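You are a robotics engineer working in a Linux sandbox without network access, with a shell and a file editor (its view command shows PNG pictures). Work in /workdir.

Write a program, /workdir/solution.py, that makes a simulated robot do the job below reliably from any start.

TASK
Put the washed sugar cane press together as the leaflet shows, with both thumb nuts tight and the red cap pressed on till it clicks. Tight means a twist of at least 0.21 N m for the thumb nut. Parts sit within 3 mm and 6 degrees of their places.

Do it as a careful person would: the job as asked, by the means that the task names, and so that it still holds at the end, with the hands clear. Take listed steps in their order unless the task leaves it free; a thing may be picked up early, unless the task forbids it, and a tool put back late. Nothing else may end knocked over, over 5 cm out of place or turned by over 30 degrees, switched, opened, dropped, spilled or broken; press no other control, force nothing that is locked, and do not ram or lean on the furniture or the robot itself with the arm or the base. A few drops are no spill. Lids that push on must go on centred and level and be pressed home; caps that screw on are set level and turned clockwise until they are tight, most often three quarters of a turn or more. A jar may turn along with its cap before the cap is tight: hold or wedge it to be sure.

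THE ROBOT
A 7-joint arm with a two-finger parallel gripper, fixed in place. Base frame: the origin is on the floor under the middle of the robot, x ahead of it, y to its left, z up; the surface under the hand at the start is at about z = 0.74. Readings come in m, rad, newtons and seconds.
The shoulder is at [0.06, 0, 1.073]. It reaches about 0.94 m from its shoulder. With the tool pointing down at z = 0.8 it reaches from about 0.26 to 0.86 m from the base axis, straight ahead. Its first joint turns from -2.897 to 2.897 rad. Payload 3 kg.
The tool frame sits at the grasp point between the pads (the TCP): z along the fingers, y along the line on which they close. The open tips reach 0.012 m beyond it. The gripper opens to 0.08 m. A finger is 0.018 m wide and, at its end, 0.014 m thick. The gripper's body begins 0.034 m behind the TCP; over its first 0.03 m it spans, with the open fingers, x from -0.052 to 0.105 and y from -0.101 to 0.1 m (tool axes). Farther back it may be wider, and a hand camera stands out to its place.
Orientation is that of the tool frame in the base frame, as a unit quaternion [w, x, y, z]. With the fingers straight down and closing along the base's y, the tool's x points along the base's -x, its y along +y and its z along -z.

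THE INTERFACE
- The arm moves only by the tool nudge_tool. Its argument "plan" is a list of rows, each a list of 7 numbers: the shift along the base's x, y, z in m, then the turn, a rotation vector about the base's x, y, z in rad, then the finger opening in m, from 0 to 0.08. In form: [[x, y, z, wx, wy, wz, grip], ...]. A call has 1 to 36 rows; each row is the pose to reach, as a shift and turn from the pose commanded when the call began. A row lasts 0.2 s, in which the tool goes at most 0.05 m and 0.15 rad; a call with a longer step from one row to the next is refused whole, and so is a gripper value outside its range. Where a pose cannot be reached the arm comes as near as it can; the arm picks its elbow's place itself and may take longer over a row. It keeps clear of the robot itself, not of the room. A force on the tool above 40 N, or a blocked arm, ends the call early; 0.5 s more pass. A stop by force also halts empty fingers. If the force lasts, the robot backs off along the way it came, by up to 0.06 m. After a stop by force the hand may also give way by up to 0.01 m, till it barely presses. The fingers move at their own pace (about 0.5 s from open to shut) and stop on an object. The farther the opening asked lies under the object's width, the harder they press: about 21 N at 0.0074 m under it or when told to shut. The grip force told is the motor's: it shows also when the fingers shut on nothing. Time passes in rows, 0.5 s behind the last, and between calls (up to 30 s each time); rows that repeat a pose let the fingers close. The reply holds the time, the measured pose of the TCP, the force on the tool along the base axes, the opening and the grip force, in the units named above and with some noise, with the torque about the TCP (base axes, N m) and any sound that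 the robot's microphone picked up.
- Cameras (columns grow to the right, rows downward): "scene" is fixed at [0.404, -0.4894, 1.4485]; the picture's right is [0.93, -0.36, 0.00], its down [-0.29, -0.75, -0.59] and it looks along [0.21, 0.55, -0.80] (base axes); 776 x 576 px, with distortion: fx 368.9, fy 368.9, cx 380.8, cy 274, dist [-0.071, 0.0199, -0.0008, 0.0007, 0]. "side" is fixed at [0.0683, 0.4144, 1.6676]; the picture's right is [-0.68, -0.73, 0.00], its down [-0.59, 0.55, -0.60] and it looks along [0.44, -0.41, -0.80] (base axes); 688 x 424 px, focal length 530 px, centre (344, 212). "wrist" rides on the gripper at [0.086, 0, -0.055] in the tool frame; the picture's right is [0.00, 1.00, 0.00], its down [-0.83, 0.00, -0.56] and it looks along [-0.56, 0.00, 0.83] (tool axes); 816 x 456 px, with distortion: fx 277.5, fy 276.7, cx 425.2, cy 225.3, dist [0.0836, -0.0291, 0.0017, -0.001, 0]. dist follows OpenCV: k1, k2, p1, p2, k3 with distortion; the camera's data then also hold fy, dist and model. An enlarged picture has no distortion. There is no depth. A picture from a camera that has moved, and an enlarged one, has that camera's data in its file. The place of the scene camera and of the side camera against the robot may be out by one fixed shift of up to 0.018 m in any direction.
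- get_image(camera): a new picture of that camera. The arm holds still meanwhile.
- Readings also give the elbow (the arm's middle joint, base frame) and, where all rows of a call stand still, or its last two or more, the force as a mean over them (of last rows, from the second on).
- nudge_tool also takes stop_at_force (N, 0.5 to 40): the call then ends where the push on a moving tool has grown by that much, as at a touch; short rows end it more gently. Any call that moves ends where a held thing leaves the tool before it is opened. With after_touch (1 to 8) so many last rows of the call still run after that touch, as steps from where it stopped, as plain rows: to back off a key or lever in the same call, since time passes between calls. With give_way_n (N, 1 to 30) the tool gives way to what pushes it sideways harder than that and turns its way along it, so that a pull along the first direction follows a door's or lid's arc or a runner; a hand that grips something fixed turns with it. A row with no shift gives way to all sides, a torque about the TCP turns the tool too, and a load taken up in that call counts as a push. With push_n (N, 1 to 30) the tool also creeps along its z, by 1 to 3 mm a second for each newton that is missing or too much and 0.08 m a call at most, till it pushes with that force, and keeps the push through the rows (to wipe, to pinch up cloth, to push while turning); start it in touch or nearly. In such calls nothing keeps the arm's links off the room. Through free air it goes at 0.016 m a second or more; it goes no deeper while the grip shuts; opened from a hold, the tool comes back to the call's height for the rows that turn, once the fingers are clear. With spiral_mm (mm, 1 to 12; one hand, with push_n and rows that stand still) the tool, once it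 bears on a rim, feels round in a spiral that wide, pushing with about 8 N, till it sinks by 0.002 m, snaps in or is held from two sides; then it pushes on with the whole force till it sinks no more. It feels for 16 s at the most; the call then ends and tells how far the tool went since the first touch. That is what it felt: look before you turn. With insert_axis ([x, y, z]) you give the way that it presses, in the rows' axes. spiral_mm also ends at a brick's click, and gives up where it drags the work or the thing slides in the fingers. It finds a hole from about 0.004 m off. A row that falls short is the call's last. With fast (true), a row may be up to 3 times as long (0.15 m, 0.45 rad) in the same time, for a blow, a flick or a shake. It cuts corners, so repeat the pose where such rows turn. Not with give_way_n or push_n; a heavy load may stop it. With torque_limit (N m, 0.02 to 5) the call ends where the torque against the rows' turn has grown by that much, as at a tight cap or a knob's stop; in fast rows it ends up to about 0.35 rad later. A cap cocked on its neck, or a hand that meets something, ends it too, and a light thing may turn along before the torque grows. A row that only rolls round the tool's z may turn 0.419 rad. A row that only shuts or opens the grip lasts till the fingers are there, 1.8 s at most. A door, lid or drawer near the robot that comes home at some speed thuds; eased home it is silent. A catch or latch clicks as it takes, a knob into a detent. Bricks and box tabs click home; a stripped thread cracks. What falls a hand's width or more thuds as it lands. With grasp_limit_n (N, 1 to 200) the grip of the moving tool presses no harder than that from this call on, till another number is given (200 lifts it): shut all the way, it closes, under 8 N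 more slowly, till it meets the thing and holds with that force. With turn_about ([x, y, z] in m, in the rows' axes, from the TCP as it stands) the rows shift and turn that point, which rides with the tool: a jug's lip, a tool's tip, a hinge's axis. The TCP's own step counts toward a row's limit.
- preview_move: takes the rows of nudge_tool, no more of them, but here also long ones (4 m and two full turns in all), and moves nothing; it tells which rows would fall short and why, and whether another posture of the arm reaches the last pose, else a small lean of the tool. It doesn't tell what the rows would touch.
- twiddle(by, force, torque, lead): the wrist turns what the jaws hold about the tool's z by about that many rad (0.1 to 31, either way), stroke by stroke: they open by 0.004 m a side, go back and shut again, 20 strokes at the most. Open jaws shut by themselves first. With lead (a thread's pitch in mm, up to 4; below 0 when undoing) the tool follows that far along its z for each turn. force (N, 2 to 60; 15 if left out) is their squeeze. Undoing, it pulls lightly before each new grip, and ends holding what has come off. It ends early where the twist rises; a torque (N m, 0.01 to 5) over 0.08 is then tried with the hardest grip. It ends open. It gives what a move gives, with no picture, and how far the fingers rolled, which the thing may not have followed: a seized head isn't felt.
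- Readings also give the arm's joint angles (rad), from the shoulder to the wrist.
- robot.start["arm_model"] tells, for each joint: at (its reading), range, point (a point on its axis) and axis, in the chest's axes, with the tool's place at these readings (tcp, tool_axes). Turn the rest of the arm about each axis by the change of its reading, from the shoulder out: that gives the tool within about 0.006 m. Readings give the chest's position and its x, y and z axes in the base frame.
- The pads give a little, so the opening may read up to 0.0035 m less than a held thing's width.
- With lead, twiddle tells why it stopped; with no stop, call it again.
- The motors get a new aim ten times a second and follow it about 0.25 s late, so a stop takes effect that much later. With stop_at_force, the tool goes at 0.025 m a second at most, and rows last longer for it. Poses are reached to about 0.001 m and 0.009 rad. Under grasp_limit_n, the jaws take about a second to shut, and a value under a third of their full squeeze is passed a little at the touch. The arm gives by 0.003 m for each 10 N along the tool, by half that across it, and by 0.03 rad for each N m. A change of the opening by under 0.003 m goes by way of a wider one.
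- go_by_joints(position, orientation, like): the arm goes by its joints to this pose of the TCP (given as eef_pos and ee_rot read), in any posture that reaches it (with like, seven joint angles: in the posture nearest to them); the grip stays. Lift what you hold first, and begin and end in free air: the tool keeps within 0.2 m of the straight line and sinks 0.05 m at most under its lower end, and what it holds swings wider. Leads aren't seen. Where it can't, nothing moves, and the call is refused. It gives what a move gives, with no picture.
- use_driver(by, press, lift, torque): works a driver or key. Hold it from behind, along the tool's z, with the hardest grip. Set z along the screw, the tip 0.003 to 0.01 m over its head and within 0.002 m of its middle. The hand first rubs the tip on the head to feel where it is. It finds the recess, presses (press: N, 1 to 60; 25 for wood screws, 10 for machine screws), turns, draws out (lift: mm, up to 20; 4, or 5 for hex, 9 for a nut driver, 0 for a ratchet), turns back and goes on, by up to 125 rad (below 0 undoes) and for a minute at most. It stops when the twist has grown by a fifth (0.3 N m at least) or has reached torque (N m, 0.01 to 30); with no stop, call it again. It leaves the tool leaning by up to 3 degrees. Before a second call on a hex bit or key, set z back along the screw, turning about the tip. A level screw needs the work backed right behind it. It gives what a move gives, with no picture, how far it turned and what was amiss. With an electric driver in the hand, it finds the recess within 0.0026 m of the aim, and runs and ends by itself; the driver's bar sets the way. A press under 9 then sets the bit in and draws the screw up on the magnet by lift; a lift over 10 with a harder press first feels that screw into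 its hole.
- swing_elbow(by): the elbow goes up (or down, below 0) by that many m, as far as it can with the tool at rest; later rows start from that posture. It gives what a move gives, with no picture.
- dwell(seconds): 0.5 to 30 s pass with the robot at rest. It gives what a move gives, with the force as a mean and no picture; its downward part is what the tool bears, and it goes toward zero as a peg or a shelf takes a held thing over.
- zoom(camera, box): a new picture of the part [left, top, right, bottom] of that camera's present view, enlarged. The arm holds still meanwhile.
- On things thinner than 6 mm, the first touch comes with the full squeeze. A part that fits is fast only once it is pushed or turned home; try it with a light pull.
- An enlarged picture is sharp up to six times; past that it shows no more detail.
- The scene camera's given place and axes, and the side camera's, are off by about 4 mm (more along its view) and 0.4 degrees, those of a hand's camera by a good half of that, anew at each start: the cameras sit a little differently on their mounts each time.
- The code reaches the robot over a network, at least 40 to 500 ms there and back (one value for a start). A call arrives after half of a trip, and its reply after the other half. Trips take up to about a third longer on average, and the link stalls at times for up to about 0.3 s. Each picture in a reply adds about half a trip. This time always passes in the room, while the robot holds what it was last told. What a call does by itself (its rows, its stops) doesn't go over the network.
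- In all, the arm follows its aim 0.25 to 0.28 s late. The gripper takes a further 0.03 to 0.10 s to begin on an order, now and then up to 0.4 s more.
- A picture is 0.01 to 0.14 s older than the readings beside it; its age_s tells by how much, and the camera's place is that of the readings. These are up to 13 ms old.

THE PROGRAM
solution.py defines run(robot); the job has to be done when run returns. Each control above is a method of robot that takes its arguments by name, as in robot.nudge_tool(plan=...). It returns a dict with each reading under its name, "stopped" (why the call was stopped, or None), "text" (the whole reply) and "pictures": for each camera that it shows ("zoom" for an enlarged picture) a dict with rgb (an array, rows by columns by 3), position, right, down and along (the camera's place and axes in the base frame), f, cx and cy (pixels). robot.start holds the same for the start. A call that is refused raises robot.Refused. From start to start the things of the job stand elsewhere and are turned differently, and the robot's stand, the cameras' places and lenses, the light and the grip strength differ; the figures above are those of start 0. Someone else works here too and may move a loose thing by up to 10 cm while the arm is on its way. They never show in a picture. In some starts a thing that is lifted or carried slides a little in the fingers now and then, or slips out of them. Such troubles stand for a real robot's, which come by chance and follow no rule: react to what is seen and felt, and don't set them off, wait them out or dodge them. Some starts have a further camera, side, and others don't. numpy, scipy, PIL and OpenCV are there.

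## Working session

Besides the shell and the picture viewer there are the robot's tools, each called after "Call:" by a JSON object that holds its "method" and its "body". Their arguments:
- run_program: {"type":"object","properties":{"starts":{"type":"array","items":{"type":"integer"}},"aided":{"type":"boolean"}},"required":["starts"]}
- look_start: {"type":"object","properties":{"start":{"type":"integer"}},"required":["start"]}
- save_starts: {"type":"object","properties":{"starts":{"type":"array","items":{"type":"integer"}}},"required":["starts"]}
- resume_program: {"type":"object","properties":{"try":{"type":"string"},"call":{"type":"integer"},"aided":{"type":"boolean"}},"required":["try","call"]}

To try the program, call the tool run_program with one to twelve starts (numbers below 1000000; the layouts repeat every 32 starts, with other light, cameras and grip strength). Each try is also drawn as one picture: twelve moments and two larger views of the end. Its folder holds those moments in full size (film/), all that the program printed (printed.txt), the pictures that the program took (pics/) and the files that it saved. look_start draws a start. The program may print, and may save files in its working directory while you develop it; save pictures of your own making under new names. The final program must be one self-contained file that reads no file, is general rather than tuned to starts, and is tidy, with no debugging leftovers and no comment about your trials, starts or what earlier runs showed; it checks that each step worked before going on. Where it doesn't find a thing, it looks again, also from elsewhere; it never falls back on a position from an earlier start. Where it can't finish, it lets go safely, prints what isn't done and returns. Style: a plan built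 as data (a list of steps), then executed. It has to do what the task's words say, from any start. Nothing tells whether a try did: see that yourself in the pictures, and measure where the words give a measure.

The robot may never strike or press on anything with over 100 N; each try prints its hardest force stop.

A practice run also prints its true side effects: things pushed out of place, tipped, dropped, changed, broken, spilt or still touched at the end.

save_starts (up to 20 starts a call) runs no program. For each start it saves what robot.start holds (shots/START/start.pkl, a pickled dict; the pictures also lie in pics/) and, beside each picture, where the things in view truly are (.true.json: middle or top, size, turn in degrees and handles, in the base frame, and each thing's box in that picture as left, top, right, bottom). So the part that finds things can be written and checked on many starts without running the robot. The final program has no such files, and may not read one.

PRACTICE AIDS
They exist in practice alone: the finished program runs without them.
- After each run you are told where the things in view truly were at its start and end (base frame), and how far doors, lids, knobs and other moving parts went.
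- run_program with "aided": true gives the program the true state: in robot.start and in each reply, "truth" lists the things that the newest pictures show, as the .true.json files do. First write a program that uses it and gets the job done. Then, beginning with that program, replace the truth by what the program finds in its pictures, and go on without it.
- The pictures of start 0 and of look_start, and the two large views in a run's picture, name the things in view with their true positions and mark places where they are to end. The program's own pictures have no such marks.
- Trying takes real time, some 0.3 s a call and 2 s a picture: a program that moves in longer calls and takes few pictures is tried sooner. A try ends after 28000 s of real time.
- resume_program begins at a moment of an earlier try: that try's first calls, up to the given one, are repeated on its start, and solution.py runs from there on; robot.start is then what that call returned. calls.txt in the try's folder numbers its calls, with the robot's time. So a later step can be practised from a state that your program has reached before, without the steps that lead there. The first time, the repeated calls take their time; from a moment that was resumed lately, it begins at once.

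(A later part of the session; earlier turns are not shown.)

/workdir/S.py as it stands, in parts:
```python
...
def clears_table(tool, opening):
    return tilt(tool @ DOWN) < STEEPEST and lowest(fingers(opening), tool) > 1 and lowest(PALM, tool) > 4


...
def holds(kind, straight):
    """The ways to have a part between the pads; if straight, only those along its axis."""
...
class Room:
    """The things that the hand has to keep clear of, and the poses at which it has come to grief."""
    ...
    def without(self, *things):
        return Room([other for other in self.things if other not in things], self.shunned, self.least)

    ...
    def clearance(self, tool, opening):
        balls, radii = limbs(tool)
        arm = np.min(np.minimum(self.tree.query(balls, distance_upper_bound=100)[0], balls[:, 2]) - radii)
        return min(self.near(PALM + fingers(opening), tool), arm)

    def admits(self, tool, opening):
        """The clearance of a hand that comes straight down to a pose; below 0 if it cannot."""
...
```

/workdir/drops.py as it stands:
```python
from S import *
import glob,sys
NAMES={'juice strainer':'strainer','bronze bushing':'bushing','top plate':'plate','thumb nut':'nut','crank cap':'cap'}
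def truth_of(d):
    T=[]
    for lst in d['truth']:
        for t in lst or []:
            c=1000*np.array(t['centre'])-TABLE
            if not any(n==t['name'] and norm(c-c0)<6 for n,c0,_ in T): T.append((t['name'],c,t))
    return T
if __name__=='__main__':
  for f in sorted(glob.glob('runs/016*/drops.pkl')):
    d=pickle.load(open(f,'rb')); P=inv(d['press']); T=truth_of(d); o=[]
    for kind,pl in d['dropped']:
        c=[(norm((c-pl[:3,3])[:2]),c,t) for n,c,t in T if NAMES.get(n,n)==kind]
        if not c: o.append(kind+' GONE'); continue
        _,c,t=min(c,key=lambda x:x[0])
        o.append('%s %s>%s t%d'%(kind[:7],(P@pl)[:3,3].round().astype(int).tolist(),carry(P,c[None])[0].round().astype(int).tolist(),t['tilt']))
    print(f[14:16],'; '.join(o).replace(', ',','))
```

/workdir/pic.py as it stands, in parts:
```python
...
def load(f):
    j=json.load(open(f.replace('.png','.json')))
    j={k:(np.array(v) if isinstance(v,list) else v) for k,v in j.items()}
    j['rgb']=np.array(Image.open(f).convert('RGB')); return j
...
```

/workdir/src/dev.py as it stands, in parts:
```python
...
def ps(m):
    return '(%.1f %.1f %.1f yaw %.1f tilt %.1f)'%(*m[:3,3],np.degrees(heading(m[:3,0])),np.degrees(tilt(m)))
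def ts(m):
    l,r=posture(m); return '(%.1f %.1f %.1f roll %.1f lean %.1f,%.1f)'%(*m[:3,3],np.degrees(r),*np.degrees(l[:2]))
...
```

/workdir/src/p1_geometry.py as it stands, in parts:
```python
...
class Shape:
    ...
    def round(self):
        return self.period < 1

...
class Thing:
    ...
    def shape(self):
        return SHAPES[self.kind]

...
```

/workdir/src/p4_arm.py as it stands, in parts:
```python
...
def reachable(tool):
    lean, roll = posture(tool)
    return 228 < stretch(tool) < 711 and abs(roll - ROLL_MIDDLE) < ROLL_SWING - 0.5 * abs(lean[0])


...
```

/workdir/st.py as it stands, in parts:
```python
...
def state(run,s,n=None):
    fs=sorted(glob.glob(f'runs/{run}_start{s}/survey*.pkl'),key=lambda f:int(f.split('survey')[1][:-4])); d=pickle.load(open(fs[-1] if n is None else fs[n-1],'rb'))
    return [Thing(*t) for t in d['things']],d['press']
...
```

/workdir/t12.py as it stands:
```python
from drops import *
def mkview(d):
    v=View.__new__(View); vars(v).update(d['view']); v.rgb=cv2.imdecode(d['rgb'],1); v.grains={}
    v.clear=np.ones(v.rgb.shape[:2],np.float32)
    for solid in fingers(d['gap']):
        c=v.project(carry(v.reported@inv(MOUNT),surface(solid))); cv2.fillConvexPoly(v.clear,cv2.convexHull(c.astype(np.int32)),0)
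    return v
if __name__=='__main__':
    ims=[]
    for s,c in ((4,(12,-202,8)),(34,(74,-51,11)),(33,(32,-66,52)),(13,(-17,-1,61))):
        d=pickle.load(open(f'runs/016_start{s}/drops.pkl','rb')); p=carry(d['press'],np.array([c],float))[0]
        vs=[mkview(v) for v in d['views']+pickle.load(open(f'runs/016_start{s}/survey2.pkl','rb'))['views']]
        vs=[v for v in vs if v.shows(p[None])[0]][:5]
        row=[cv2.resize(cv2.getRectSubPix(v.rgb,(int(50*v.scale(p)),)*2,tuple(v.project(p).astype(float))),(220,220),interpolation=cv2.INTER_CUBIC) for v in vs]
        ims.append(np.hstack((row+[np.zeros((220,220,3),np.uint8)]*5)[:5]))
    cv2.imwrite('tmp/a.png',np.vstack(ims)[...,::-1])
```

```bash
cd /workdir && ls runs/018_start65 | grep -v -E "^(fit|state)" | tr '\n' ' '; echo; cat runs/018_start65/printed.txt | tail -5; awk '/^STEP 13/,/^STEP 14/' runs/018_start75/log.txt | grep -v skew | cut -c1-200 | head -70
```

```text
calls.txt film.png hunt1.jpg hunt1.pkl log.txt printed.txt solution.py survey1.pkl survey2.pkl trouble1_scene.jpg trouble1_wrist.jpg 
plate: the plate slipped out of the fingers
The press is put together.
STEP 13 crank (-16.1, 0.0) after call 403 real 1257
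   #404 t1208 sw by=0.2 (445.8 369.4 181.4 roll 114.6 lean 0.2,0.1) w59.9 F-0,-1,-0.3 T-0.01,-0.02,-0.01 q0.2,0.6,-1.9 out of reach, approached as far as the arm can: row 1
   #405 t1213 nu 21 (425.0 398.7 197.1 roll 0.5 lean 0.1,-0.0) w80.0 F-0,-0,-0.1 T-0.02,0.02,0.00 q0.4,0.4,0.1 
  fit56 shaft 0.94 d [-0.1, -0.13, -0.88] rot [0.0, 0.0, -27.0] 
 grip crank (126.3 476.1 14.0 roll 14.5 lean 0.0,-0.0) [0.0, 0.0, 14.0] 46 1.02 False
   #407 t1218 nu 15 (127.3 475.5 145.1 roll 14.9 lean 0.1,0.1) w46.1 F1,0,0.4 T0.01,-0.01,-0.02 q0.7,0.7,-0.1 
  fit57 inspect 0.76 d [-0.22, 0.83, 0.0] rot [0.0, 0.0, -0.3] (126.1 476.9 0.0 yaw 106.3 tilt 0.0)
   rivals crank 0.76
 grip crank (126.1 476.9 14.0 roll 14.2 lean 0.0,-0.0) [0.0, 0.0, 14.0] 46 1.02 False
   #409 t1220 nu 4 (126.1 476.8 77.3 roll 14.7 lean 0.0,-0.2) w46.1 F-1,-0,0.4 T-0.01,0.00,-0.03 q0.8,0.5,0.1 
   #410 t1224 nu 16 stop_=6 (126.7 476.9 14.4 roll 14.6 lean 0.0,-0.2) w46.1 F1,1,0.2 T-0.04,-0.02,-0.01 q1.0,0.4,0.2 
   #411 t1225 nu 3 (126.8 476.9 14.6 roll 14.6 lean -0.0,-0.3) w27.2 G40 F-1,-0,0.1 T-0.02,0.00,-0.01 q1.0,0.4,0.2 
   #412 t1230 nu 23 (398.4 369.7 198.3 roll 171.4 lean 0.1,0.2) w27.2 G40 F0,-0,0.1 T0.05,-0.02,0.02 q-0.2,1.1,-2.9 
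  fit58 hold 0.92 d [-0.9, 0.0, -0.59] rot [-0.0, -0.2, -0.7] 
   kept [0.0, -0.0, -1.1]
   #414 t1232 nu 3 (399.2 370.7 187.1 roll 170.9 lean 0.5,0.4) w27.2 G40 F0,0,-0.7 T0.06,-0.04,0.03 q-0.2,1.0,-2.8 
   #415 t1236 nu 15 stop_=8 (399.1 371.1 165.0 roll 170.8 lean 0.5,0.4) w27.2 G40 F1,0,-0.6 T0.06,-0.04,-0.01 q-0.2,1.0,-2.8 
 height 151.5 151.3
   #416 t1239 nu 11 (398.8 370.4 165.4 roll 200.7 lean 0.1,0.2) w27.2 G40 F0,0,-2.7 T0.02,0.03,-0.12 q-0.2,1.1,-3.2 
   #417 t1240 nu 4 (399.2 370.7 165.9 roll 194.1 lean -0.2,0.4) w27.2 G40 F1,0,-1.3 T0.02,-0.07,-0.01 q-0.2,1.0,-3.1 
   #418 t1242 nu 3 (399.1 370.9 165.9 roll 197.3 lean -0.1,0.5) w27.2 G40 F-1,-2,-2.0 T0.04,0.04,-0.08 q-0.2,1.1,-3.2 
   #419 t1244 nu 6 stop_=8 (399.0 371.1 161.8 roll 197.2 lean -0.0,0.4) w27.2 G40 F-1,-2,0.1 T0.00,0.04,-0.02 q-0.2,1.0,-3.2 stopped in row 5: force
 height 148.3 147
   #420 t1245 nu 2 (399.2 372.2 163.0 roll 197.2 lean -0.0,0.4) w35.0 F0,1,0.5 T0.01,0.00,-0.01 q-0.2,1.0,-3.2 
   #421 t1246 nu 3 (398.7 371.7 198.1 roll 197.2 lean -0.0,0.4) w35.0 F-1,-1,-0.3 T0.00,0.03,-0.02 q-0.3,1.2,-3.3 
  fit59 check 0.94 d [-1.04, -0.38, 0.74] rot [0.5, -1.6, -6.6] 
TROUBLE the crank does not sit in its place
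   #425 t1248 nu 1 (398.8 372.5 227.7 roll 197.1 lean -0.0,0.4) w35.0 F1,-1,0.3 T0.00,0.04,-0.01 q-0.4,1.3,-3.4 
   #426 t1250 nu 3 (397.7 372.1 362.8 roll 197.2 lean -0.0,0.4) w35.0 F0,0,0.0 T0.03,0.02,0.03 q-0.2,1.0,-3.7 
   #427 t1252 go posit=[0.397 0.372 1.102] orien=[ 0.001  0.844  0.537 -0.003] like=[ 0.834  0.     0.     2.157  0.     1.171 -3.653] (398.3 372.2 362.9 roll 197.1 lean 0.1,0.2) w35.0 F-0,-0,-1.1 T0.
   #428 t1258 nu 25 (371.1 372.1 326.6 roll 34.7 lean 1.3,0.4) w80.1 F-0,1,0.8 T0.01,0.00,-0.01 q0.6,0.2,-0.7 
   #429 t1262 nu 17 (354.7 373.3 302.7 roll -64.1 lean 1.5,0.7) w80.1 F-0,0,0.3 T-0.02,0.00,0.00 q0.5,0.4,1.0 
   #431 t1267 nu 18 (384.3 326.7 302.5 roll 32.6 lean -1.0,1.5) w80.1 F0,-0,-0.4 T0.01,0.01,0.01 q0.6,0.2,-0.6 
   #433 t1272 nu 18 (428.9 356.5 302.8 roll 123.8 lean -1.6,-1.0) w80.1 F-0,0,0.2 T0.00,0.01,0.03 q0.7,0.1,-2.1 
  hunt1 crank 0.68 (398.7 370.2 150.2 yaw -110.9 tilt 3.9) crank 0.52 (400.5 370.6 151.0 yaw -112.7 tilt 5.2)
   #435 t1308 nu 25 (593.4 14.0 317.5 roll 43.9 lean -11.0,11.4) w80.1 F1,0,-0.7 T-0.01,0.01,0.00 q0.2,-0.2,-0.6 
   #437 t1312 nu 14 (408.7 195.8 316.4 roll 15.9 lean -4.3,15.6) w80.1 F0,-1,-0.3 T0.00,0.00,-0.01 q0.5,-0.0,-0.2 
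   #439 t1316 nu 14 (224.6 379.9 317.9 roll -21.1 lean 5.7,14.8) w80.1 F-0,-0,-0.3 T0.01,0.00,-0.02 q0.8,0.3,0.2 
   #441 t1319 nu 14 (40.2 562.9 318.3 roll -46.7 lean 11.6,10.6) w80.1 F-1,1,0.3 T0.01,-0.05,0.00 q1.0,0.6,0.8 
   #443 t1321 sw by=0.2 (40.1 562.9 318.3 roll -46.7 lean 11.6,10.5) w80.1 F1,-0,-0.1 T0.01,0.03,-0.01 q1.0,0.6,0.8 out of reach, approached as far as the arm can: row 1
   #444 t1324 nu 11 (156.8 681.4 315.3 roll -36.8 lean 4.7,6.3) w80.1 F-1,0,0.2 T0.02,0.01,-0.05 q1.1,0.5,0.7 
   #446 t1328 nu 14 (371.0 529.3 319.0 roll -14.2 lean 3.8,15.4) w80.1 F1,0,0.5 T0.00,-0.02,0.01 q0.7,0.4,0.3 
   #448 t1331 nu 14 (557.7 346.6 318.4 roll 10.5 lean -3.0,15.6) w80.1 F1,0,-0.2 T0.01,-0.01,-0.02 q0.4,0.2,-0.1 
   #450 t1335 nu 14 (741.7 162.2 318.1 roll 31.7 lean -8.2,13.3) w80.1 F-1,0,0.3 T-0.01,-0.01,0.03 q0.2,0.1,-0.5 
  found crank 398,370; carton 962,299; leaflet 495,579 L; holder 208,629; cap 636,103
   #452 t1343 nu 18 (423.6 400.1 197.5 roll 0.2 lean -0.0,-0.4) w80.1 F-0,0,-0.3 T0.00,-0.01,0.02 q0.5,0.4,0.1 
  fit60 shaft 0.80 d [-0.06, -1.45, 1.34] rot [0.0, 0.0, -8.0] 
 grip crank (398.1 369.5 164.1 roll 1.5 lean 0.2,-3.9) [0.0, 0.0, 14.0] 46 4.2 False
   #454 t1346 nu 7 (398.1 369.5 224.0 roll 1.6 lean 0.2,-4.0) w46.2 F-1,1,-0.1 T0.03,0.02,-0.02 q0.5,0.4,-0.0 
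   #455 t1347 nu 2 (397.9 369.5 223.0 roll 1.6 lean 0.2,-4.0) w46.2 F-0,-0,-0.4 T-0.01,0.02,0.01 q0.5,0.4,-0.0 
   #456 t1351 nu 15 stop_=6 (397.5 369.4 164.8 roll 1.6 lean 0.1,-4.0) w46.2 F-0,-0,0.1 T-0.01,0.01,0.02 q0.5,0.4,0.0 
   #457 t1352 nu 3 (397.3 369.3 164.9 roll 1.4 lean 0.1,-4.2) w27.2 G40 F2,-0,0.4 T0.03,0.00,-0.06 q0.5,0.4,0.0 
   #458 t1353 nu 1 stop_=8 (397.2 369.3 164.9 roll 1.5 lean 0.1,-4.2) w27.2 G40 F2,-1,0.0 T0.00,-0.03,-0.05 q0.5,0.4,0.0 
 height 150.16 151.3
   #459 t1355 nu 5 (396.8 368.8 164.8 roll 11.0 lean 0.3,-3.9) w27.2 G40 F0,-2,0.6 T-0.05,0.07,-0.11 q0.4,0.4,-0.1 
   #460 t1356 nu 5 (396.8 369.0 164.7 roll 4.2 lean 0.3,-4.2) w27.2 G40 F2,-0,-0.2 T0.07,-0.02,0.00 q0.5,0.4,-0.0 
   #461 t1358 nu 3 (397.0 368.9 164.7 roll 7.3 lean 0.6,-4.1) w27.2 G40 F0,-1,-0.5 T-0.01,0.02,-0.02 q0.4,0.4,-0.1 
   #462 t1359 nu 4 stop_=8 (397.3 369.2 164.5 roll 7.3 lean 0.7,-4.2) w27.2 G40 F0,0,1.3 T0.04,-0.03,0.00 q0.4,0.4,-0.1 stopped in row 3: force
   #463 t1366 nu 3 push_=10 spira=3.5 (398.4 370.1 163.8 roll 7.5 lean 0.3,-3.8) w27.2 G40 F-2,-1,0.4 T0.01,-0.01,0.00 q0.4,0.4,-0.1 the tool went since the first touch: [0.0009, 0.0007, -0.0005] | st
 height 149.05 147
   #464 t1367 nu 2 (398.5 371.1 163.7 roll 7.4 lean 0.3,-3.8) w35.1 F-0,0,-0.6 T-0.02,0.01,0.01 q0.4,0.4,-0.1 
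   #465 t1369 nu 3 (396.8 369.9 197.8 roll 7.4 lean 0.3,-3.8) w35.1 F1,0,-0.8 T0.00,-0.03,-0.02 q0.4,0.4,-0.1 
  fit61 check 0.86 d [1.31, -0.15, 0.25] rot [0.5, -1.9, -1.9] 
STEP 14 cap (-16.1, 0.0) after call 466 real 1507
```

```bash
cd /workdir && awk '/^STEP 13/,/^STEP 14/' runs/018_start79/log.txt | grep -v skew | cut -c1-200 | head -48;  awk '/^STEP 10/,/^STEP 11/' runs/018_start75/log.txt | grep -v skew | cut -c1-200 | head -48
```

```text
STEP 13 crank (-16.1, 0.0) after call 316 real 942
   #317 t912 nu 23 (631.1 -74.5 198.4 roll -0.0 lean 0.2,0.2) w80.2 F0,-1,-0.7 T0.02,0.03,0.01 q-0.2,0.0,0.0 
  fit49 shaft 0.97 d [0.22, 0.94, -0.19] rot [0.0, 0.0, 27.7] 
 grip crank (482.9 166.7 14.0 roll -50.1 lean -0.0,-0.0) [0.0, 0.0, 14.0] 46 1.15 False
   #319 t916 nu 15 (482.7 168.2 146.0 roll -49.9 lean 0.2,0.0) w45.8 F1,-0,0.1 T0.01,0.03,0.00 q0.1,0.2,0.9 
  fit50 inspect 0.76 d [0.37, -0.49, 0.0] rot [0.0, 0.0, -1.9] (483.2 166.2 0.0 yaw 129.6 tilt 0.0)
   rivals crank 0.76
 grip crank (483.2 166.2 14.0 roll -51.9 lean -0.0,-0.0) [0.0, 0.0, 14.0] 46 1.16 False
   #321 t917 nu 4 (482.5 166.4 78.5 roll -51.7 lean 0.2,0.0) w45.8 F0,-0,0.1 T0.01,0.02,0.01 q0.2,0.2,1.0 
   #322 t921 nu 17 stop_=6 (483.3 167.5 13.9 roll -51.7 lean 0.1,0.1) w45.8 F0,0,-1.1 T0.02,0.04,0.01 q0.2,0.1,1.1 
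   #323 t923 nu 3 (483.2 167.3 13.9 roll -52.1 lean 0.1,0.1) w26.9 G37 F-0,0,-0.1 T-0.01,0.01,0.05 q0.2,0.1,1.1 
   #324 t928 nu 21 (594.4 -70.9 198.6 roll 85.0 lean -0.2,0.1) w26.9 G37 F0,-0,-1.0 T0.06,-0.02,-0.04 q-0.4,0.3,-1.4 
  fit51 hold 0.94 d [-1.71, 0.03, 0.57] rot [-0.1, -0.9, -0.2] 
   kept [0.0, 0.0, -0.39]
   #326 t929 nu 3 (593.7 -71.6 187.6 roll 85.0 lean -0.1,0.1) w26.9 G37 F-1,-0,-1.5 T0.04,-0.02,0.00 q-0.4,0.3,-1.4 
   #327 t930 nu 2 (594.3 -70.8 188.3 roll 85.0 lean -0.1,0.1) w26.9 G36 F-0,1,-0.7 T0.04,-0.05,-0.06 q-0.4,0.3,-1.4 
   #328 t934 nu 16 stop_=8 (594.5 -69.8 164.4 roll 84.8 lean -0.1,0.1) w26.9 G37 F-0,0,-0.5 T0.03,-0.02,0.02 q-0.5,0.3,-1.4 
 height 150.89 151.3
   #329 t936 nu 10 (594.0 -69.8 164.7 roll 60.4 lean -0.3,0.4) w26.9 G37 F0,-1,-0.2 T0.02,-0.07,0.06 q-0.4,0.3,-1.0 
   #330 t938 nu 5 (594.3 -69.8 164.7 roll 53.6 lean -0.2,0.0) w26.9 G37 F-1,1,-0.5 T0.00,-0.08,0.08 q-0.4,0.3,-0.9 
   #331 t939 nu 3 (594.2 -70.0 165.5 roll 56.6 lean -0.1,0.2) w26.9 G37 F-0,-0,-0.3 T0.03,-0.08,0.01 q-0.4,0.3,-0.9 
   #332 t941 nu 6 stop_=8 (594.3 -69.8 161.1 roll 56.6 lean -0.1,0.2) w26.9 G37 F-1,-0,0.4 T-0.03,-0.05,0.02 q-0.4,0.3,-0.9 stopped in row 6: force
 height 147.59 147
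   #333 t942 nu 2 (594.3 -69.8 161.0 roll 56.6 lean -0.1,0.2) w34.0 F0,-0,0.3 T0.02,-0.04,0.01 q-0.4,0.3,-0.9 
   #334 t943 nu 3 (594.6 -68.8 196.0 roll 56.5 lean -0.1,0.2) w34.0 F-1,0,-0.3 T0.00,0.00,-0.01 q-0.4,0.3,-0.9 
  fit52 check 0.84 d [-1.23, 0.18, 3.07] rot [1.3, -0.4, 8.0] 
TROUBLE the crank does not sit in its place
   #338 t945 nu 1 (594.3 -69.6 225.3 roll 56.6 lean -0.1,0.1) w34.0 F-1,-1,-0.6 T-0.01,0.00,0.02 q-0.4,0.3,-1.0 
   #339 t947 nu 10 (565.6 -108.5 300.5 roll 94.3 lean -2.1,0.0) w80.1 F0,-0,0.2 T-0.01,-0.01,0.01 q-0.4,0.2,-1.6 
   #341 t952 nu 18 (534.1 -65.6 301.9 roll 0.2 lean 0.2,2.1) w80.1 F1,-0,-0.2 T0.01,-0.01,0.04 q-0.4,0.3,-0.0 
   #343 t955 nu 16 (565.2 -32.2 301.6 roll -74.0 lean 1.9,0.7) w80.1 F-0,0,-0.3 T0.01,0.00,-0.03 q-0.5,0.4,1.2 
  hunt1 crank 0.73 (593.8 -69.4 149.9 yaw -142.6 tilt 3.5) crank 0.43 (592.8 -66.4 153.9 yaw -141.0 tilt 5.2)
   #345 t990 nu 21 (475.9 -507.8 316.8 roll 25.6 lean -6.9,14.5) w80.1 F0,-1,-0.5 T-0.02,-0.02,-0.01 q-0.9,0.1,-0.4 
   #347 t994 nu 14 (478.8 -247.9 316.0 roll 5.7 lean -1.4,16.0) w80.1 F-0,0,-0.4 T0.03,-0.01,-0.02 q-0.7,0.2,-0.1 
   #349 t997 nu 14 (478.7 11.6 317.3 roll -26.8 lean 7.3,14.4) w80.1 F-1,-1,0.0 T0.00,0.02,0.01 q-0.5,0.5,0.3 
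   #351 t1000 nu 14 (481.5 271.3 317.4 roll -57.7 lean 13.6,8.3) w80.1 F-0,-0,0.0 T-0.03,-0.01,-0.03 q-0.3,0.8,0.8 
   #353 t1002 sw by=0.2 (481.5 271.3 317.4 roll -57.7 lean 13.6,8.3) w80.1 F-0,0,-0.9 T-0.02,-0.02,0.01 q-0.3,0.8,0.8 out of reach, approached as far as the arm can: row 1
   #354 t1004 nu 12 (689.2 270.3 316.2 roll -48.3 lean 11.9,10.7) w80.1 F0,-0,0.1 T0.01,0.01,0.00 q-0.1,0.7,1.0 
   #356 t1006 sw by=0.2 (689.3 270.3 316.2 roll -48.3 lean 12.0,10.8) w80.1 F-0,-0,0.1 T-0.01,0.01,0.03 q-0.0,0.6,0.9 out of reach, approached as far as the arm can: row 1
   #357 t1009 nu 14 (687.3 9.7 316.9 roll -25.8 lean 7.1,14.4) w80.1 F0,1,0.1 T0.00,0.01,0.02 q-0.4,0.5,0.5 
   #359 t1012 nu 14 (685.0 -251.9 315.8 roll -3.0 lean 1.1,15.9) w80.1 F-0,1,0.2 T-0.02,0.01,0.03 q-0.6,0.3,0.1 
   #361 t1016 nu 13 (605.6 -472.1 302.9 roll 15.8 lean -0.1,-0.1) w80.1 F0,1,0.1 T-0.02,0.01,0.03 q-0.9,0.3,-0.2 
  found crank 593,-69; carton 938,-520; leaflet 816,-144 L; holder 706,197; cap 368,-286
   #363 t1023 nu 18 (631.0 -74.9 196.1 roll 0.1 lean -0.0,0.3) w80.1 F0,1,0.6 T-0.02,-0.04,0.00 q-0.6,0.5,0.1 
  fit53 shaft 0.80 d [-0.46, 0.61, 0.78] rot [0.0, 0.0, 6.8] 
 grip crank (593.1 -69.8 163.9 roll 24.9 lean 2.2,-2.7) [0.0, 0.0, 14.0] 46 5.04 False
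   #365 t1026 nu 9 (593.9 -70.4 221.8 roll 25.0 lean 2.3,-2.7) w46.1 F0,-0,-0.1 T-0.01,-0.02,0.00 q-0.7,0.5,-0.4 
   #366 t1026 nu 2 (593.9 -70.4 221.7 roll 25.0 lean 2.3,-2.7) w46.1 F-0,0,0.0 T0.03,0.00,-0.06 q-0.7,0.5,-0.4 
STEP 10 gear (-16.1, 0.0) after call 281 real 943
   #282 t937 nu 9 (423.5 398.3 196.5 roll 0.0 lean -0.0,-0.1) w79.6 F-0,0,-0.2 T-0.04,-0.01,-0.04 q0.9,-0.1,-0.0 
  fit40 shaft 0.91 d [-0.46, 0.25, -0.34] rot [0.0, 0.0, -30.0] 
 grip gear (554.8 175.5 14.0 roll 36.7 lean 0.0,-0.0) [0.0, 0.0, 14.0] 71 1.02 False
   #284 t941 nu 14 (555.3 175.3 145.7 roll 36.5 lean 0.3,0.3) w70.8 F-0,-1,0.1 T0.02,0.01,0.02 q0.7,-0.3,-0.7 
  fit41 inspect 0.80 d [0.21, 0.57, 0.0] rot [0.0, 0.0, 0.5] (555.1 176.0 0.0 yaw 41.7 tilt 0.0)
   rivals gear 0.80
 grip gear (555.1 176.0 14.0 roll 37.2 lean 0.0,-0.0) [0.0, 0.0, 14.0] 71 1.02 False
   #286 t943 nu 5 (556.2 176.8 30.3 roll 36.8 lean -0.1,-0.0) w70.8 F0,-1,0.2 T-0.01,0.00,-0.01 q0.6,-0.2,-0.8 
   #287 t944 nu 2 (554.8 175.8 30.0 roll 36.9 lean -0.1,-0.0) w70.8 F0,0,-0.5 T-0.01,0.01,-0.01 q0.6,-0.2,-0.8 
   #288 t946 nu 4 stop_=6 (555.2 175.7 14.0 roll 36.9 lean -0.1,-0.0) w70.8 F-0,-0,-0.3 T0.00,0.01,0.03 q0.6,-0.2,-0.8 
   #289 t948 nu 3 (555.1 176.1 13.8 roll 36.9 lean -0.1,-0.0) w53.0 G40 F-1,1,0.6 T0.00,-0.04,0.01 q0.6,-0.2,-0.8 
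   #290 t952 nu 19 (398.3 371.3 198.0 roll 102.0 lean -0.1,0.2) w53.0 G40 F0,-0,-1.4 T0.02,-0.02,0.00 q0.8,0.0,-1.8 
  fit42 hold 0.75 d [1.63, -0.06, -1.03] rot [0.0, 0.1, 0.1] 
   kept [-0.0, 0.0, -0.14]
   #292 t954 nu 3 (398.6 371.5 187.6 roll 102.4 lean -0.2,0.0) w53.0 G40 F0,0,-2.5 T-0.01,-0.03,0.01 q0.8,0.0,-1.8 
   #293 t955 nu 2 (398.6 371.5 187.8 roll 102.4 lean -0.2,0.0) w53.0 G40 F0,0,-1.6 T0.00,0.00,0.00 q0.8,0.0,-1.8 
   #294 t956 nu 2 (399.3 370.5 187.3 roll 102.6 lean -0.2,0.0) w53.0 G40 F-0,-0,-1.9 T0.00,-0.01,0.01 q0.8,0.0,-1.8 
   #295 t957 nu 2 (398.2 370.7 187.9 roll 102.5 lean -0.2,0.0) w53.0 G40 F-1,-1,-1.2 T-0.03,0.00,0.02 q0.8,0.0,-1.8 
   #296 t958 nu 2 (399.4 371.4 187.2 roll 102.5 lean -0.2,0.0) w53.0 G41 F1,-0,-0.9 T0.02,-0.01,-0.01 q0.8,0.0,-1.8 
   #297 t962 nu 18 stop_=8 (399.0 371.4 172.7 roll 102.5 lean -0.2,0.0) w53.0 G40 F-0,-1,0.4 T-0.02,0.02,0.04 q0.8,0.0,-1.8 stopped in row 14: force
   #298 t968 nu 3 push_=10 spira=3.5 (397.7 369.5 173.2 roll 102.6 lean -0.1,-1.1) w53.0 G40 F1,1,0.0 T0.03,-0.04,-0.05 q0.8,0.0,-1.8 the tool went since the first touch: [-0.0014, -0.002, 0.0004] | s
   #299 t973 nu 3 push_=10 spira=3.5 (397.2 371.7 172.3 roll 102.1 lean -0.5,-1.1) w53.0 G39 F1,0,0.1 T0.00,0.00,0.00 q0.8,0.0,-1.8 the tool went since the first touch: [-0.0008, 0.0016, 0.0] | stoppe
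 height 158.64 147.3
   #300 t975 nu 5 (396.9 372.2 173.8 roll 110.0 lean -0.4,-1.1) w53.0 G40 F0,1,-1.4 T-0.01,-0.03,-0.01 q0.8,0.1,-1.9 
   #301 t977 nu 9 stop_=8 (397.9 371.7 172.7 roll 110.1 lean -0.4,-1.1) w53.0 G40 F0,-1,0.2 T-0.04,-0.02,0.00 q0.8,0.1,-1.9 stopped in row 5: force
   #302 t982 nu 3 push_=10 spira=3.5 (397.2 369.2 173.2 roll 110.4 lean -0.3,-2.1) w53.0 G41 F-1,1,-1.1 T0.04,0.02,0.02 q0.8,0.1,-1.9 the tool went since the first touch: [-0.0003, -0.0026, 0.0007] | 
   #303 t987 nu 3 push_=10 spira=3.5 (397.3 371.8 172.9 roll 109.8 lean -0.8,-2.0) w53.0 G40 F1,1,0.3 T0.02,0.00,-0.01 q0.8,0.1,-1.9 the tool went since the first touch: [-0.0003, 0.0021, 0.0] | stopp
 height 159.25 147.3
   #304 t990 nu 7 (397.2 372.3 173.7 roll 94.0 lean -0.6,-1.9) w53.0 G40 F0,1,-1.5 T0.01,-0.02,0.01 q0.8,0.1,-1.6 
   #305 t991 nu 9 stop_=8 (397.6 371.9 172.5 roll 94.2 lean -0.6,-1.9) w53.0 G40 F-1,-1,1.6 T0.00,0.01,-0.04 q0.8,0.1,-1.6 stopped in row 5: force
   #306 t996 nu 3 push_=10 spira=3.5 (396.9 369.2 173.2 roll 93.8 lean -0.7,-3.1) w53.0 G40 F1,2,-1.1 T0.05,-0.01,0.04 q0.8,0.1,-1.6 the tool went since the first touch: [-0.0008, -0.0026, 0.0004] | s
   #307 t1002 nu 3 push_=10 spira=3.5 (397.3 371.9 172.5 roll 93.0 lean -1.1,-3.1) w53.0 G40 F0,-0,0.0 T-0.01,-0.01,-0.03 q0.8,0.1,-1.6 the tool went since the first touch: [-0.0002, 0.002, 0.0] | sto
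 height 158.86 147.3
   #308 t1004 nu 9 (397.5 372.1 174.1 roll 117.0 lean -1.1,-3.1) w53.0 G40 F-0,0,-0.5 T-0.03,0.00,-0.03 q0.7,0.1,-2.0 
   #309 t1006 nu 9 stop_=8 (397.5 371.7 173.0 roll 116.9 lean -1.1,-3.1) w53.0 G40 F-0,-1,0.0 T-0.01,-0.01,-0.03 q0.7,0.1,-2.0 stopped in row 4: force
   #310 t1011 nu 3 push_=10 spira=3.5 (396.8 368.8 172.8 roll 117.5 lean -0.7,-4.1) w53.0 G40 F1,2,-0.4 T-0.02,0.00,0.01 q0.7,0.1,-2.0 the tool went since the first touch: [-0.0006, -0.0031, 0.0] | st
   #311 t1017 nu 3 push_=10 spira=3.5 (396.0 370.8 172.5 roll 117.0 lean -1.4,-4.3) w53.0 G40 F2,-1,-0.1 T-0.02,0.01,0.01 q0.7,0.1,-2.0 the tool went since the first touch: [-0.0012, 0.0014, 0.0] | st
 height 158.89 147.3
   #312 t1020 nu 12 (396.1 370.7 173.7 roll 85.1 lean -1.4,-4.0) w53.0 G41 F0,-1,-1.5 T-0.01,0.00,-0.03 q0.7,0.1,-1.4 
   #313 t1022 nu 9 stop_=8 (397.0 370.9 172.1 roll 85.1 lean -1.5,-4.4) w53.0 G39 F1,-1,0.6 T-0.02,-0.02,-0.02 q0.7,0.1,-1.4 stopped in row 6: force
   #314 t1029 nu 3 push_=10 spira=3.5 (398.0 370.6 172.1 roll 85.0 lean -1.1,-4.2) w53.0 G40 F-1,-1,0.3 T0.02,0.04,0.00 q0.7,0.1,-1.4 the tool went since the first touch: [0.0016, -0.0008, 0.0] | stop
   #315 t1035 nu 3 push_=10 spira=3.5 (395.6 370.4 172.6 roll 84.2 lean -1.1,-5.3) w53.0 G40 F2,-0,-0.7 T-0.01,-0.02,-0.02 q0.7,0.1,-1.4 the tool went since the first touch: [-0.0028, -0.0003, 0.0006]
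 height 159.0 147.3
TROUBLE the gear did not go in
   #318 t1036 nu 1 (394.8 369.9 208.6 roll 84.0 lean -1.2,-5.2) w53.0 G40 F1,-0,-1.2 T-0.03,0.00,0.00 q0.7,0.1,-1.4 
   #319 t1040 nu 14 (544.2 235.3 57.4 roll 74.2 lean 0.1,-0.3) w53.0 G40 F-0,0,-1.9 T0.01,0.02,-0.04 q0.5,-0.0,-1.3 
  fit43 hold 0.73 d [1.72, -0.06, -0.99] rot [-0.0, 0.2, -0.3] 
```

```bash
cd /workdir && cat st.py; cat t17.py; cat scen_slip.py | head -70; cat build.py
```

```text
from t10 import *
def state(run,s,n=None):
    fs=sorted(glob.glob(f'runs/{run}_start{s}/survey*.pkl'),key=lambda f:int(f.split('survey')[1][:-4])); d=pickle.load(open(fs[-1] if n is None else fs[n-1],'rb'))
    return [Thing(*t) for t in d['things']],d['press']
def why(room,tool,op): return [(t.kind,round(Room([t]).near(fingers(op),tool)),round(Room([t]).near(PALM,tool)),round(Room([t]).clearance(tool,op))) for t in room.things if Room([t]).clearance(tool,op)<3]
# fallen-part solvability: python3 t17.py where kinds n0 n1     (where: tray|table)
from t15 import *
RESTS={'bushing':(0,180,90,73),'strainer':(0,180,80),'nut':(0,90),'cap':(0,180,90),'gear':(0,),'short roller':(90,),'long roller':(90,),'crank':(0,1,2),'plate':(0,)}
def scene(seed,kind,where):
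    rng=np.random.default_rng(seed); press,T=TR[list(TR)[seed%12]]
    things=[Thing('press',press,True)]+[Thing(k,p) for k,p in T]
    idx=rng.choice([i for i,s in enumerate(PLAN) if s.kind==kind])
    for step in PLAN[:idx+1]:
        th=min((t for t in things if t.kind==step.kind and not t.fixed),key=lambda t:apart(t.place,press))
        if step is not PLAN[idx]: th.place=seats_of(press,step)[0]; th.fixed=True
    r=RESTS[kind][seed//12%len(RESTS[kind])] if where=='cycle' else rng.choice(RESTS[kind])
    for _ in range(5000):
        rest=th.shape.rests[r] if kind=='crank' else turn(y=r*DEG)
        rest=above(rest,-lowest(th.shape.solids,rest)); m=carry(rest,th.shape.middle[None])[0]; rest=shift(-m[0],-m[1])@rest
        x,y,z=(rng.uniform(-95,44),rng.uniform(-105,105),40.3) if where=='tray' else (rng.uniform(-200,130),rng.uniform(-260,260),0)
        th.place=press@upright(x,y,rng.uniform(0,6.28),z)@rest
        if min(o.distance(th.cloud).min() for o in things if o is not th)>0.05 and 300<norm((th.middle-SHOULDER)[:2])<850: return things,th,press,PLAN[idx],(round(x),round(y),r)
if __name__=='__main__':
  for kind in sys.argv[2].replace('_',' ').split(','):
    ok=n=0; t0=time.time(); bad=[]
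    for seed in range(int(sys.argv[3]),int(sys.argv[4])):
        sc=scene(seed,kind,sys.argv[1])
        if not sc: continue
        things,th,press,step,info=sc; o=[]; g=get(things,th,seats_of(press,step),press,o,True); n+=1; ok+=g is not None
        if g is None or len(sys.argv)>5: bad.append('%d:%s%s'%(seed,str(info).replace(' ','').replace('np.int64',''),''.join(x[0] if x[0].isupper() else 'm' if 'STUCK' not in x else '' for x in o)))
    print(kind,'%d/%d'%(ok,n),'t%.0f'%((time.time()-t0)/max(n,1)),*bad,flush=True)
_call = Arm.call
def _slippy(self, control, **a):
    job = _STATE['job']
    if 'rng' not in _STATE:
        seed = int(abs(self.robot.start['eef_pos'][0]) * 1e5 + abs(self.robot.start['eef_pos'][1]) * 1e4) + SALT
        _STATE['rng'] = rng = np.random.default_rng(seed); _STATE['lifts'] = 0
        _STATE['drops'] = {int(rng.integers(1, 5)), int(rng.integers(5, 19))}; log('DROPS', _STATE['drops'])
    if control == 'nudge_tool' and job.held and len(a['plan']) > 7 and 'stop_at_force' not in a and _STATE.get('was') is not job.hold and _STATE.get('fresh'):
        _STATE['lifts'] += 1; _STATE['fresh'] = False
        if _STATE['lifts'] in _STATE['drops']:
            n = len(a['plan']); cut = int(min(n - 1, 30) * _STATE['rng'].uniform(0.15, 1) ** 0.6)
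            rows = [list(r) for r in (a['plan'] + [a['plan'][-1]] * 6)[:cut + 2]]
            rows += [list(rows[-1]) for _ in range(4)]
            for r in rows[cut:cut + 3]: r[6] = min(0.08, self.gap / 1000 + 0.03)
            _call(self, control, plan=rows); log('DROP', job.held.kind, cut, n, (inv(job.press.place) @ job.load)[:3, 3])
            self.aim = self.tool
            return 'the held thing left the tool'
    if not job.held: _STATE['fresh'] = True
    return _call(self, control, **a)
Arm.call = _slippy
import sys,glob,re,base64,pickle
mode=sys.argv[1]; extra=sys.argv[2:]
src=''.join(open(f).read() for f in sorted(glob.glob('src/p*.py')))
if mode=='final':
    src=''.join(l for l in src.splitlines(True) if not l.rstrip().endswith('#D'))
else:
    src+='\n\n'+open('src/dev.py').read()
    for f in extra:
        if f.endswith('.pkl'):
            src+='\nRESUME=%r\n'%base64.b64encode(open(f,'rb').read()).decode(); print('resume after call',pickle.load(open(f,'rb'))['calls'])
        elif '=' in f: src+='\n'+f+'\n'
        else: src+='\n'+open(f).read()
open('S.py' if mode=='lib' else 'solution.py','w').write(src)
```

View /workdir/runs/018_start77/trouble1_scene.jpg

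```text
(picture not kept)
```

```bash
cd /workdir && export OMP_NUM_THREADS=1 OPENBLAS_NUM_THREADS=1 && python3 build.py lib && cat t10.py t15.py && cat > tmp/a.py <<'E'
from st import *
th,press=state('018',77)
cap=[t for t in th if t.kind=='cap'][0]
print(ps(press),ps(inv(press)@cap.place))
for n in (1,):
    t1,_=state('018',77,1); print([ (t.kind,(inv(press)@t.place)[:2,3].round()) for t in t1 if t.kind=='cap'])
room=Room(th); others=room.without(cap)
best=[]
for h in holds('cap',False):
    tool=cap.place@h.tool
    if clears_table(tool,h.width+8) and reachable(tool):
        best.append((others.clearance(tool,h.width+8),others.admits(tool,h.width+8),ts(tool)))
best.sort(reverse=True); print(len(best)); [print(b) for b in best[:8]]
E
cp tmp/a.py a.py; python3 a.py
```

```text
from t8 import *
def spots_of(press):
    x,y=np.meshgrid(np.arange(-210,170,20.),np.arange(-500,501,20.)); spots=carry(press,np.column_stack([x.ravel(),y.ravel(),0*x.ravel()]))
    r=norm((spots-SHOULDER)[:,:2],axis=1); return spots[(r>400)&(r<700)]
def seats_of(press,step): return [press@upright(*step.at,(step.phase+yaw)*DEG,step.foot) for yaw in np.arange(0,360,step.every)]
def get(things,th,seats,press,o,verbose=False):
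    for _ in range(6):
        t=time.time(); room=Room(things)
        try: w=next_move(room,th,seats,spots_of(press))
        except Trouble: o.append('%s STUCK r%d %s t%.0f'%(th.kind,norm((th.place[:3,3]-SHOULDER)[:2]),carry(inv(press),mid(th)[None])[0,:2].round(),time.time()-t)); return None
        if w.place is None: return w.grip
        l,r=posture(w.thing.place@w.grip.tool); l2,r2=posture(w.place@w.grip.tool)
        if verbose or w.grip.cost>7 or w.thing is not th or tilt(th.place)>1 or time.time()-t>5 or not w.grip.width: o.append('%s%s r%d tilt%d>%d lean%d,%d>%d,%d z%.0f c%.0f t%.0f'%('BLOCKER ' if w.thing is not th else '' if w.grip.width else 'SHOVE %d '%apart(w.place,th.place),w.thing.kind,norm((w.thing.place[:3,3]-SHOULDER)[:2]),np.degrees(tilt(w.thing.place)),np.degrees(tilt(w.place)),*np.degrees(l[:2]),*np.degrees(l2[:2]),w.grip.tool[2,3],w.grip.cost,time.time()-t))
        w.thing.place=come_to_rest(w.thing.shape,w.place)
    o.append('LOOP')
def sim(TT,press,name):
    things=[Thing('press',press,True)]+TT; o=[]; t0=time.time()
    for step in PLAN:
        kind=step.kind; seats=seats_of(press,step)
        th=min((t for t in things if t.kind==kind and not t.fixed),key=lambda t:(not direct(Room(things),t,seats,1),apart(t.place,press)),default=None)
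        if th is None: o.append('no '+kind); continue
        g=get(things,th,seats,press,o); room=Room(things)
        if g and g.cost>5: o.append('%s tight %.1f off %d open %d'%(kind,g.cost,g.tool[1,3],g.opening-g.width))
        th.place=room.without(th).best_place(seats,g.tool,g.width+8) if g else seats[0]; th.fixed=True
        if g:
            c=room.without(th).admits(th.place@g.tool,g.width+8)
            if c<0: o.append('seat %s %.1f'%(kind,c))
    print(name,'t%.0f'%(time.time()-t0),'; '.join(o),flush=True)
if __name__=='__main__':
  for s in map(int,sys.argv[1:]):
    d=load(glob.glob(f'runs/*_start{s}/data.pkl')[0])
    sim(true_things(d['truth']),d['press'],s)
from t10 import *
import pickle
def truths():
    out={}
    for s in (0,1,2,3,5,7,9,10,11,12,14,15):
        d=load(glob.glob(f'runs/*_start{s}/data.pkl')[0]); out[s]=(d['press'],[(t.kind,t.place) for t in true_things(d['truth'])])
    pickle.dump(out,open('tmp/truths.pkl','wb'))
if not os.path.exists('tmp/truths.pkl'): truths()
TR=pickle.load(open('tmp/truths.pkl','rb'))
def rand(seed,gap=18):
    rng=np.random.default_rng(seed); press,T=TR[list(TR)[seed%12]]
    things=[Thing('press',press,True)]+[Thing(k,p) for k,p in T if k in FURNISHINGS]
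    for k,p in sorted(T,key=lambda t:-SHAPES[t[0]].size):
        if k in FURNISHINGS: continue
        while True:
            rest=SHAPES[k].rests[1] if 'roller' in k and rng.random()<0.15 else np.eye(4)
            t=Thing(k,press@upright(rng.uniform(-235,170),rng.uniform(-480,480),rng.uniform(0,6.28))@rest)
            c=t.cloud; q=carry(inv(press),c)
            if 290<norm((mid(t)-SHOULDER)[:2])<885 and q[:,0].min()>-248 and min(o.distance(c*(1,1,0)+(0,0,4)).min() for o in things)>gap: things.append(t); break
    return things[1:],press
if __name__=='__main__':
    for seed in range(int(sys.argv[1]),int(sys.argv[2])): sim(*rand(seed),seed)
(559.4 -20.3 0.0 yaw -0.0 tilt 0.0) (-116.1 -52.0 0.0 yaw -0.0 tilt 0.0)
[('cap', array([-116.,  -52.]))]
1994
(np.float64(3.9749679056499474), -1.0, '(442.0 -72.2 16.7 roll 190.7 lean 4.6,-24.6)')
(np.float64(3.9749679056499474), -1.0, '(442.0 -72.2 16.7 roll 10.7 lean 4.6,-24.6)')
(np.float64(3.9749679056499474), -1.0, '(440.7 -72.2 19.4 roll 190.7 lean 4.7,-24.6)')
(np.float64(3.9749679056499474), -1.0, '(440.7 -72.2 19.4 roll 10.7 lean 4.7,-24.6)')
(np.float64(3.9749679056499474), -1.0, '(439.4 -72.2 22.2 roll 10.8 lean 4.7,-24.6)')
(np.float64(3.9749679056499474), -1.0, '(439.4 -72.2 16.2 roll 190.8 lean 4.7,-24.6)')
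(np.float64(3.9749679056499474), -1.0, '(439.4 -72.2 16.2 roll 10.8 lean 4.7,-24.6)')
(np.float64(3.9749679056499474), -1.0, '(438.7 -72.2 21.8 roll 10.8 lean 5.6,-29.5)')
```

```bash
cd /workdir && export OMP_NUM_THREADS=1 OPENBLAS_NUM_THREADS=1 && cat rep.py fitpics.py t16.py && cp -r src src_bak_s7 && grep -E "fit[0-9]+ (hold|inspect|check)|hunt|TROUBLE|STEP (8|9)" runs/018_start72/log.txt | tail -32 | cut -c1-170
```

```text
def rep(f,*pairs):
    s=open(f).read()
    for a,b in zip(pairs[::2],pairs[1::2]):
        assert a in s,(f,a); s=s.replace(a,b)
    open(f,'w').write(s)
import pickle,cv2,numpy as np,sys
out=[]
for a in sys.argv[2:]:
    r,n=a.split(':'); n=int(n)
    d=pickle.load(open('runs/%s/fit%03d.pkl'%(r,n),'rb')); im=cv2.imdecode(d['rgb'],1)[...,::-1]
    im=(255*(im/255.)**float(sys.argv[1])).astype(np.uint8)
    h,w=im.shape[:2]; im=im[:,max(0,w//2-h*2//3):w//2+h*2//3]; im=cv2.resize(im,(480,360),interpolation=cv2.INTER_AREA); im=np.ascontiguousarray(im); cv2.putText(im,'%s %s'%(a,d['name']),(5,20),0,0.6,(255,0,255),2); out.append(im)
while len(out)%3: out.append(0*out[0])
cv2.imwrite('tmp/s.png',np.vstack([np.hstack(out[i:i+3]) for i in range(0,len(out),3)]))
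from t12 import *
def case(s):
    d=pickle.load(open(f'runs/016_start{s}/drops.pkl','rb')); P=d['press']
    known=[Thing('press',P,True)]+[Thing(st.kind,P@upright(*st.at,st.phase*DEG,st.foot),True) for st in PLAN[:d['k']]]
    T=[(NAMES.get(n,n),carry(inv(P),c[None])[0],t) for n,c,t in truth_of(d)]
    T=[(k,c,t) for k,c,t in T if k in SHAPES and -125<c[0]<75 and abs(c[1])<135 and not any(o.kind==k and o.distance(carry(P,c[None]))[0]<0 for o in known)]
    return P,known,T,[mkview(v) for v in d['views']]
if __name__=='__main__':
  for s in sys.argv[2:]:
    P,known,T,views=case(s); ch=Chart(P,(-126,76,-135,136),views); ims=[]
    for kind in sys.argv[1].split(','):
        kind=kind.replace('_',' '); tr=[(c,t) for k,c,t in T if k==kind]; kn=list(known)
        for i in range(len(tr)+1):
            t0=time.time(); m,th=ch.hunt(kind,kn)
            if th is None: print(s,kind,'none',len(tr)-i); break
            c=carry(inv(P)@th.place,th.shape.middle[None])[0]; e=min([(norm(c-c0),t['tilt']) for c0,t in tr],default=(99,0))
            alt=max([m2 for m2,t2 in HUNTS[-1] if t2 and t2.place[:3,2]@th.place[:3,2]<0.9 and apart(t2.place,th.place)<30],default=0)
            print(s,kind,'LEFT%d'%(len(tr)-i),'m%.2f alt%.2f'%(m,alt),c.round().astype(int).tolist(),'tilt%d'%np.degrees(tilt(th.place)),'| e%.1f tilt%d'%e if e[0]<25 else '| JUNK','t%.0f'%(time.time()-t0),flush=True)
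            cv2.imwrite(f'tmp/h_{s}_{kind[:5]}{i}.jpg',overlay(views,th)); kn.append(th)
  fit19 check 0.77 d [0.03, -0.82, -0.25] rot [-0.1, -0.0, 0.0] 
  fit20 inspect 0.88 d [0.36, 1.24, 0.0] rot [0.0, 0.0, 0.0] (427.3 177.6 0.0 yaw 0.1 tilt 0.0)
  fit21 hold 0.80 d [0.43, -0.19, 0.06] rot [0.2, -0.2, -0.0] 
  fit22 check 0.86 d [-0.11, 0.73, 0.26] rot [0.5, -0.1, -0.0] 
  fit23 inspect 0.95 d [0.42, 0.89, 0.0] rot [0.0, 0.0, 0.1] (556.6 243.2 0.0 yaw 12.5 tilt 0.0)
  fit24 hold 0.92 d [-0.77, 0.17, 0.74] rot [0.0, 0.0, 0.0] 
  fit25 check 0.90 d [-0.07, -0.26, -0.44] rot [0.1, -0.1, 0.1] 
STEP 8 nut (0.0, 88.0) after call 174 real 545
  fit26 inspect 0.88 d [0.42, 0.51, 0.0] rot [0.0, 0.0, 0.0] (607.4 -272.0 0.0 yaw 0.1 tilt 0.0)
  fit27 hold 0.91 d [0.29, 0.19, 0.52] rot [-0.0, 1.6, 0.0] 
  fit28 inspect 0.86 d [-0.22, -0.47, 0.0] rot [-0.0, -0.0, 0.0] (591.5 -321.2 0.0 yaw 129.8 tilt 0.0)
  fit29 hold 0.91 d [-0.24, 0.18, 0.59] rot [-0.0, 1.1, 0.0] 
  fit30 check 0.93 d [0.18, 0.12, -0.21] rot [-0.1, 1.4, -0.0] 
STEP 9 nut (0.0, -88.0) after call 203 real 712
  fit31 inspect 0.85 d [-0.54, 0.63, 0.0] rot [0.0, 0.0, 0.0] (628.6 -625.1 0.0 yaw 0.1 tilt 0.0)
  fit32 hold 0.83 d [1.75, 0.09, -0.75] rot [0.0, 0.5, 0.0] 
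  fit33 inspect 0.86 d [0.24, -0.22, 0.0] rot [0.0, 0.0, -0.0] (491.1 -541.4 0.0 yaw 9.8 tilt 0.0)
TROUBLE the nut slipped out of the fingers
  hunt1 nut 0.02 (661.7 -26.2 154.0 yaw 3.0 tilt 95.1) nut 0.01 (659.2 -11.0 160.3 yaw 7.5 tilt 96.1)
  hunt2 nut 0.61 (538.7 -543.8 0.4 yaw 0.1 tilt 2.5) nut 0.61 (538.8 -543.8 0.4 yaw -0.3 tilt 2.9)
  fit34 hold 0.71 d [-1.55, 0.11, 0.92] rot [-0.0, -2.4, -0.0] 
TROUBLE the nut did not come tight
  hunt3 nut 0.80 (660.8 -207.6 134.0 yaw 0.3 tilt 2.7) nut 0.80 (660.7 -207.6 134.0 yaw 0.8 tilt 2.2)
TROUBLE the nut did not come tight
  hunt4 nut 0.81 (661.2 -209.1 133.5 yaw 1.2 tilt 3.5) nut 0.81 (661.2 -209.1 133.5 yaw 0.4 tilt 3.6)
TROUBLE the nut did not come tight
  hunt5 nut 0.78 (660.6 -208.6 133.7 yaw 0.1 tilt 1.4) nut 0.78 (660.6 -208.6 133.7 yaw 0.2 tilt 1.3)
TROUBLE the nut did not come tight
  hunt6 nut 0.81 (660.8 -208.8 133.6 yaw 0.4 tilt 3.2) nut 0.80 (660.6 -208.7 133.7 yaw 0.1 tilt 1.6)
TROUBLE the nut did not come tight
  hunt7 nut 0.80 (660.8 -208.0 133.9 yaw 0.8 tilt 2.2) nut 0.80 (660.6 -208.0 133.9 yaw 0.2 tilt 1.3)
TROUBLE the nut did not come tight
```

```bash
cd /workdir && export OMP_NUM_THREADS=1 OPENBLAS_NUM_THREADS=1 && grep -n "def mkview" -A12 t1*.py t[0-9].py | head -30; cat > a.py <<'E'
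from t12 import *
import pickle
out=[]
for n in (29,34):
    d=pickle.load(open('runs/018_start72/fit%03d.pkl'%n,'rb')); im=cv2.imdecode(d['rgb'],1)[...,::-1]; out.append(cv2.resize(im,(700,int(700*im.shape[0]/im.shape[1]))))
h=min(o.shape[0] for o in out)
cv2.imwrite('tmp/s.png',np.hstack([o[:h] for o in out]))
E
python3 a.py
```

```text
t12.py:2:def mkview(d):
t12.py-3-    v=View.__new__(View); vars(v).update(d['view']); v.rgb=cv2.imdecode(d['rgb'],1); v.grains={}
t12.py-4-    v.clear=np.ones(v.rgb.shape[:2],np.float32)
t12.py-5-    for solid in fingers(d['gap']):
t12.py-6-        c=v.project(carry(v.reported@inv(MOUNT),surface(solid))); cv2.fillConvexPoly(v.clear,cv2.convexHull(c.astype(np.int32)),0)
t12.py-7-    return v
t12.py-8-if __name__=='__main__':
t12.py-9-    ims=[]
t12.py-10-    for s,c in ((4,(12,-202,8)),(34,(74,-51,11)),(33,(32,-66,52)),(13,(-17,-1,61))):
t12.py-11-        d=pickle.load(open(f'runs/016_start{s}/drops.pkl','rb')); p=carry(d['press'],np.array([c],float))[0]
t12.py-12-        vs=[mkview(v) for v in d['views']+pickle.load(open(f'runs/016_start{s}/survey2.pkl','rb'))['views']]
t12.py-13-        vs=[v for v in vs if v.shows(p[None])[0]][:5]
t12.py-14-        row=[cv2.resize(cv2.getRectSubPix(v.rgb,(int(50*v.scale(p)),)*2,tuple(v.project(p).astype(float))),(220,220),interpolation=cv2.INTER_CUBIC) for v in vs]
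```

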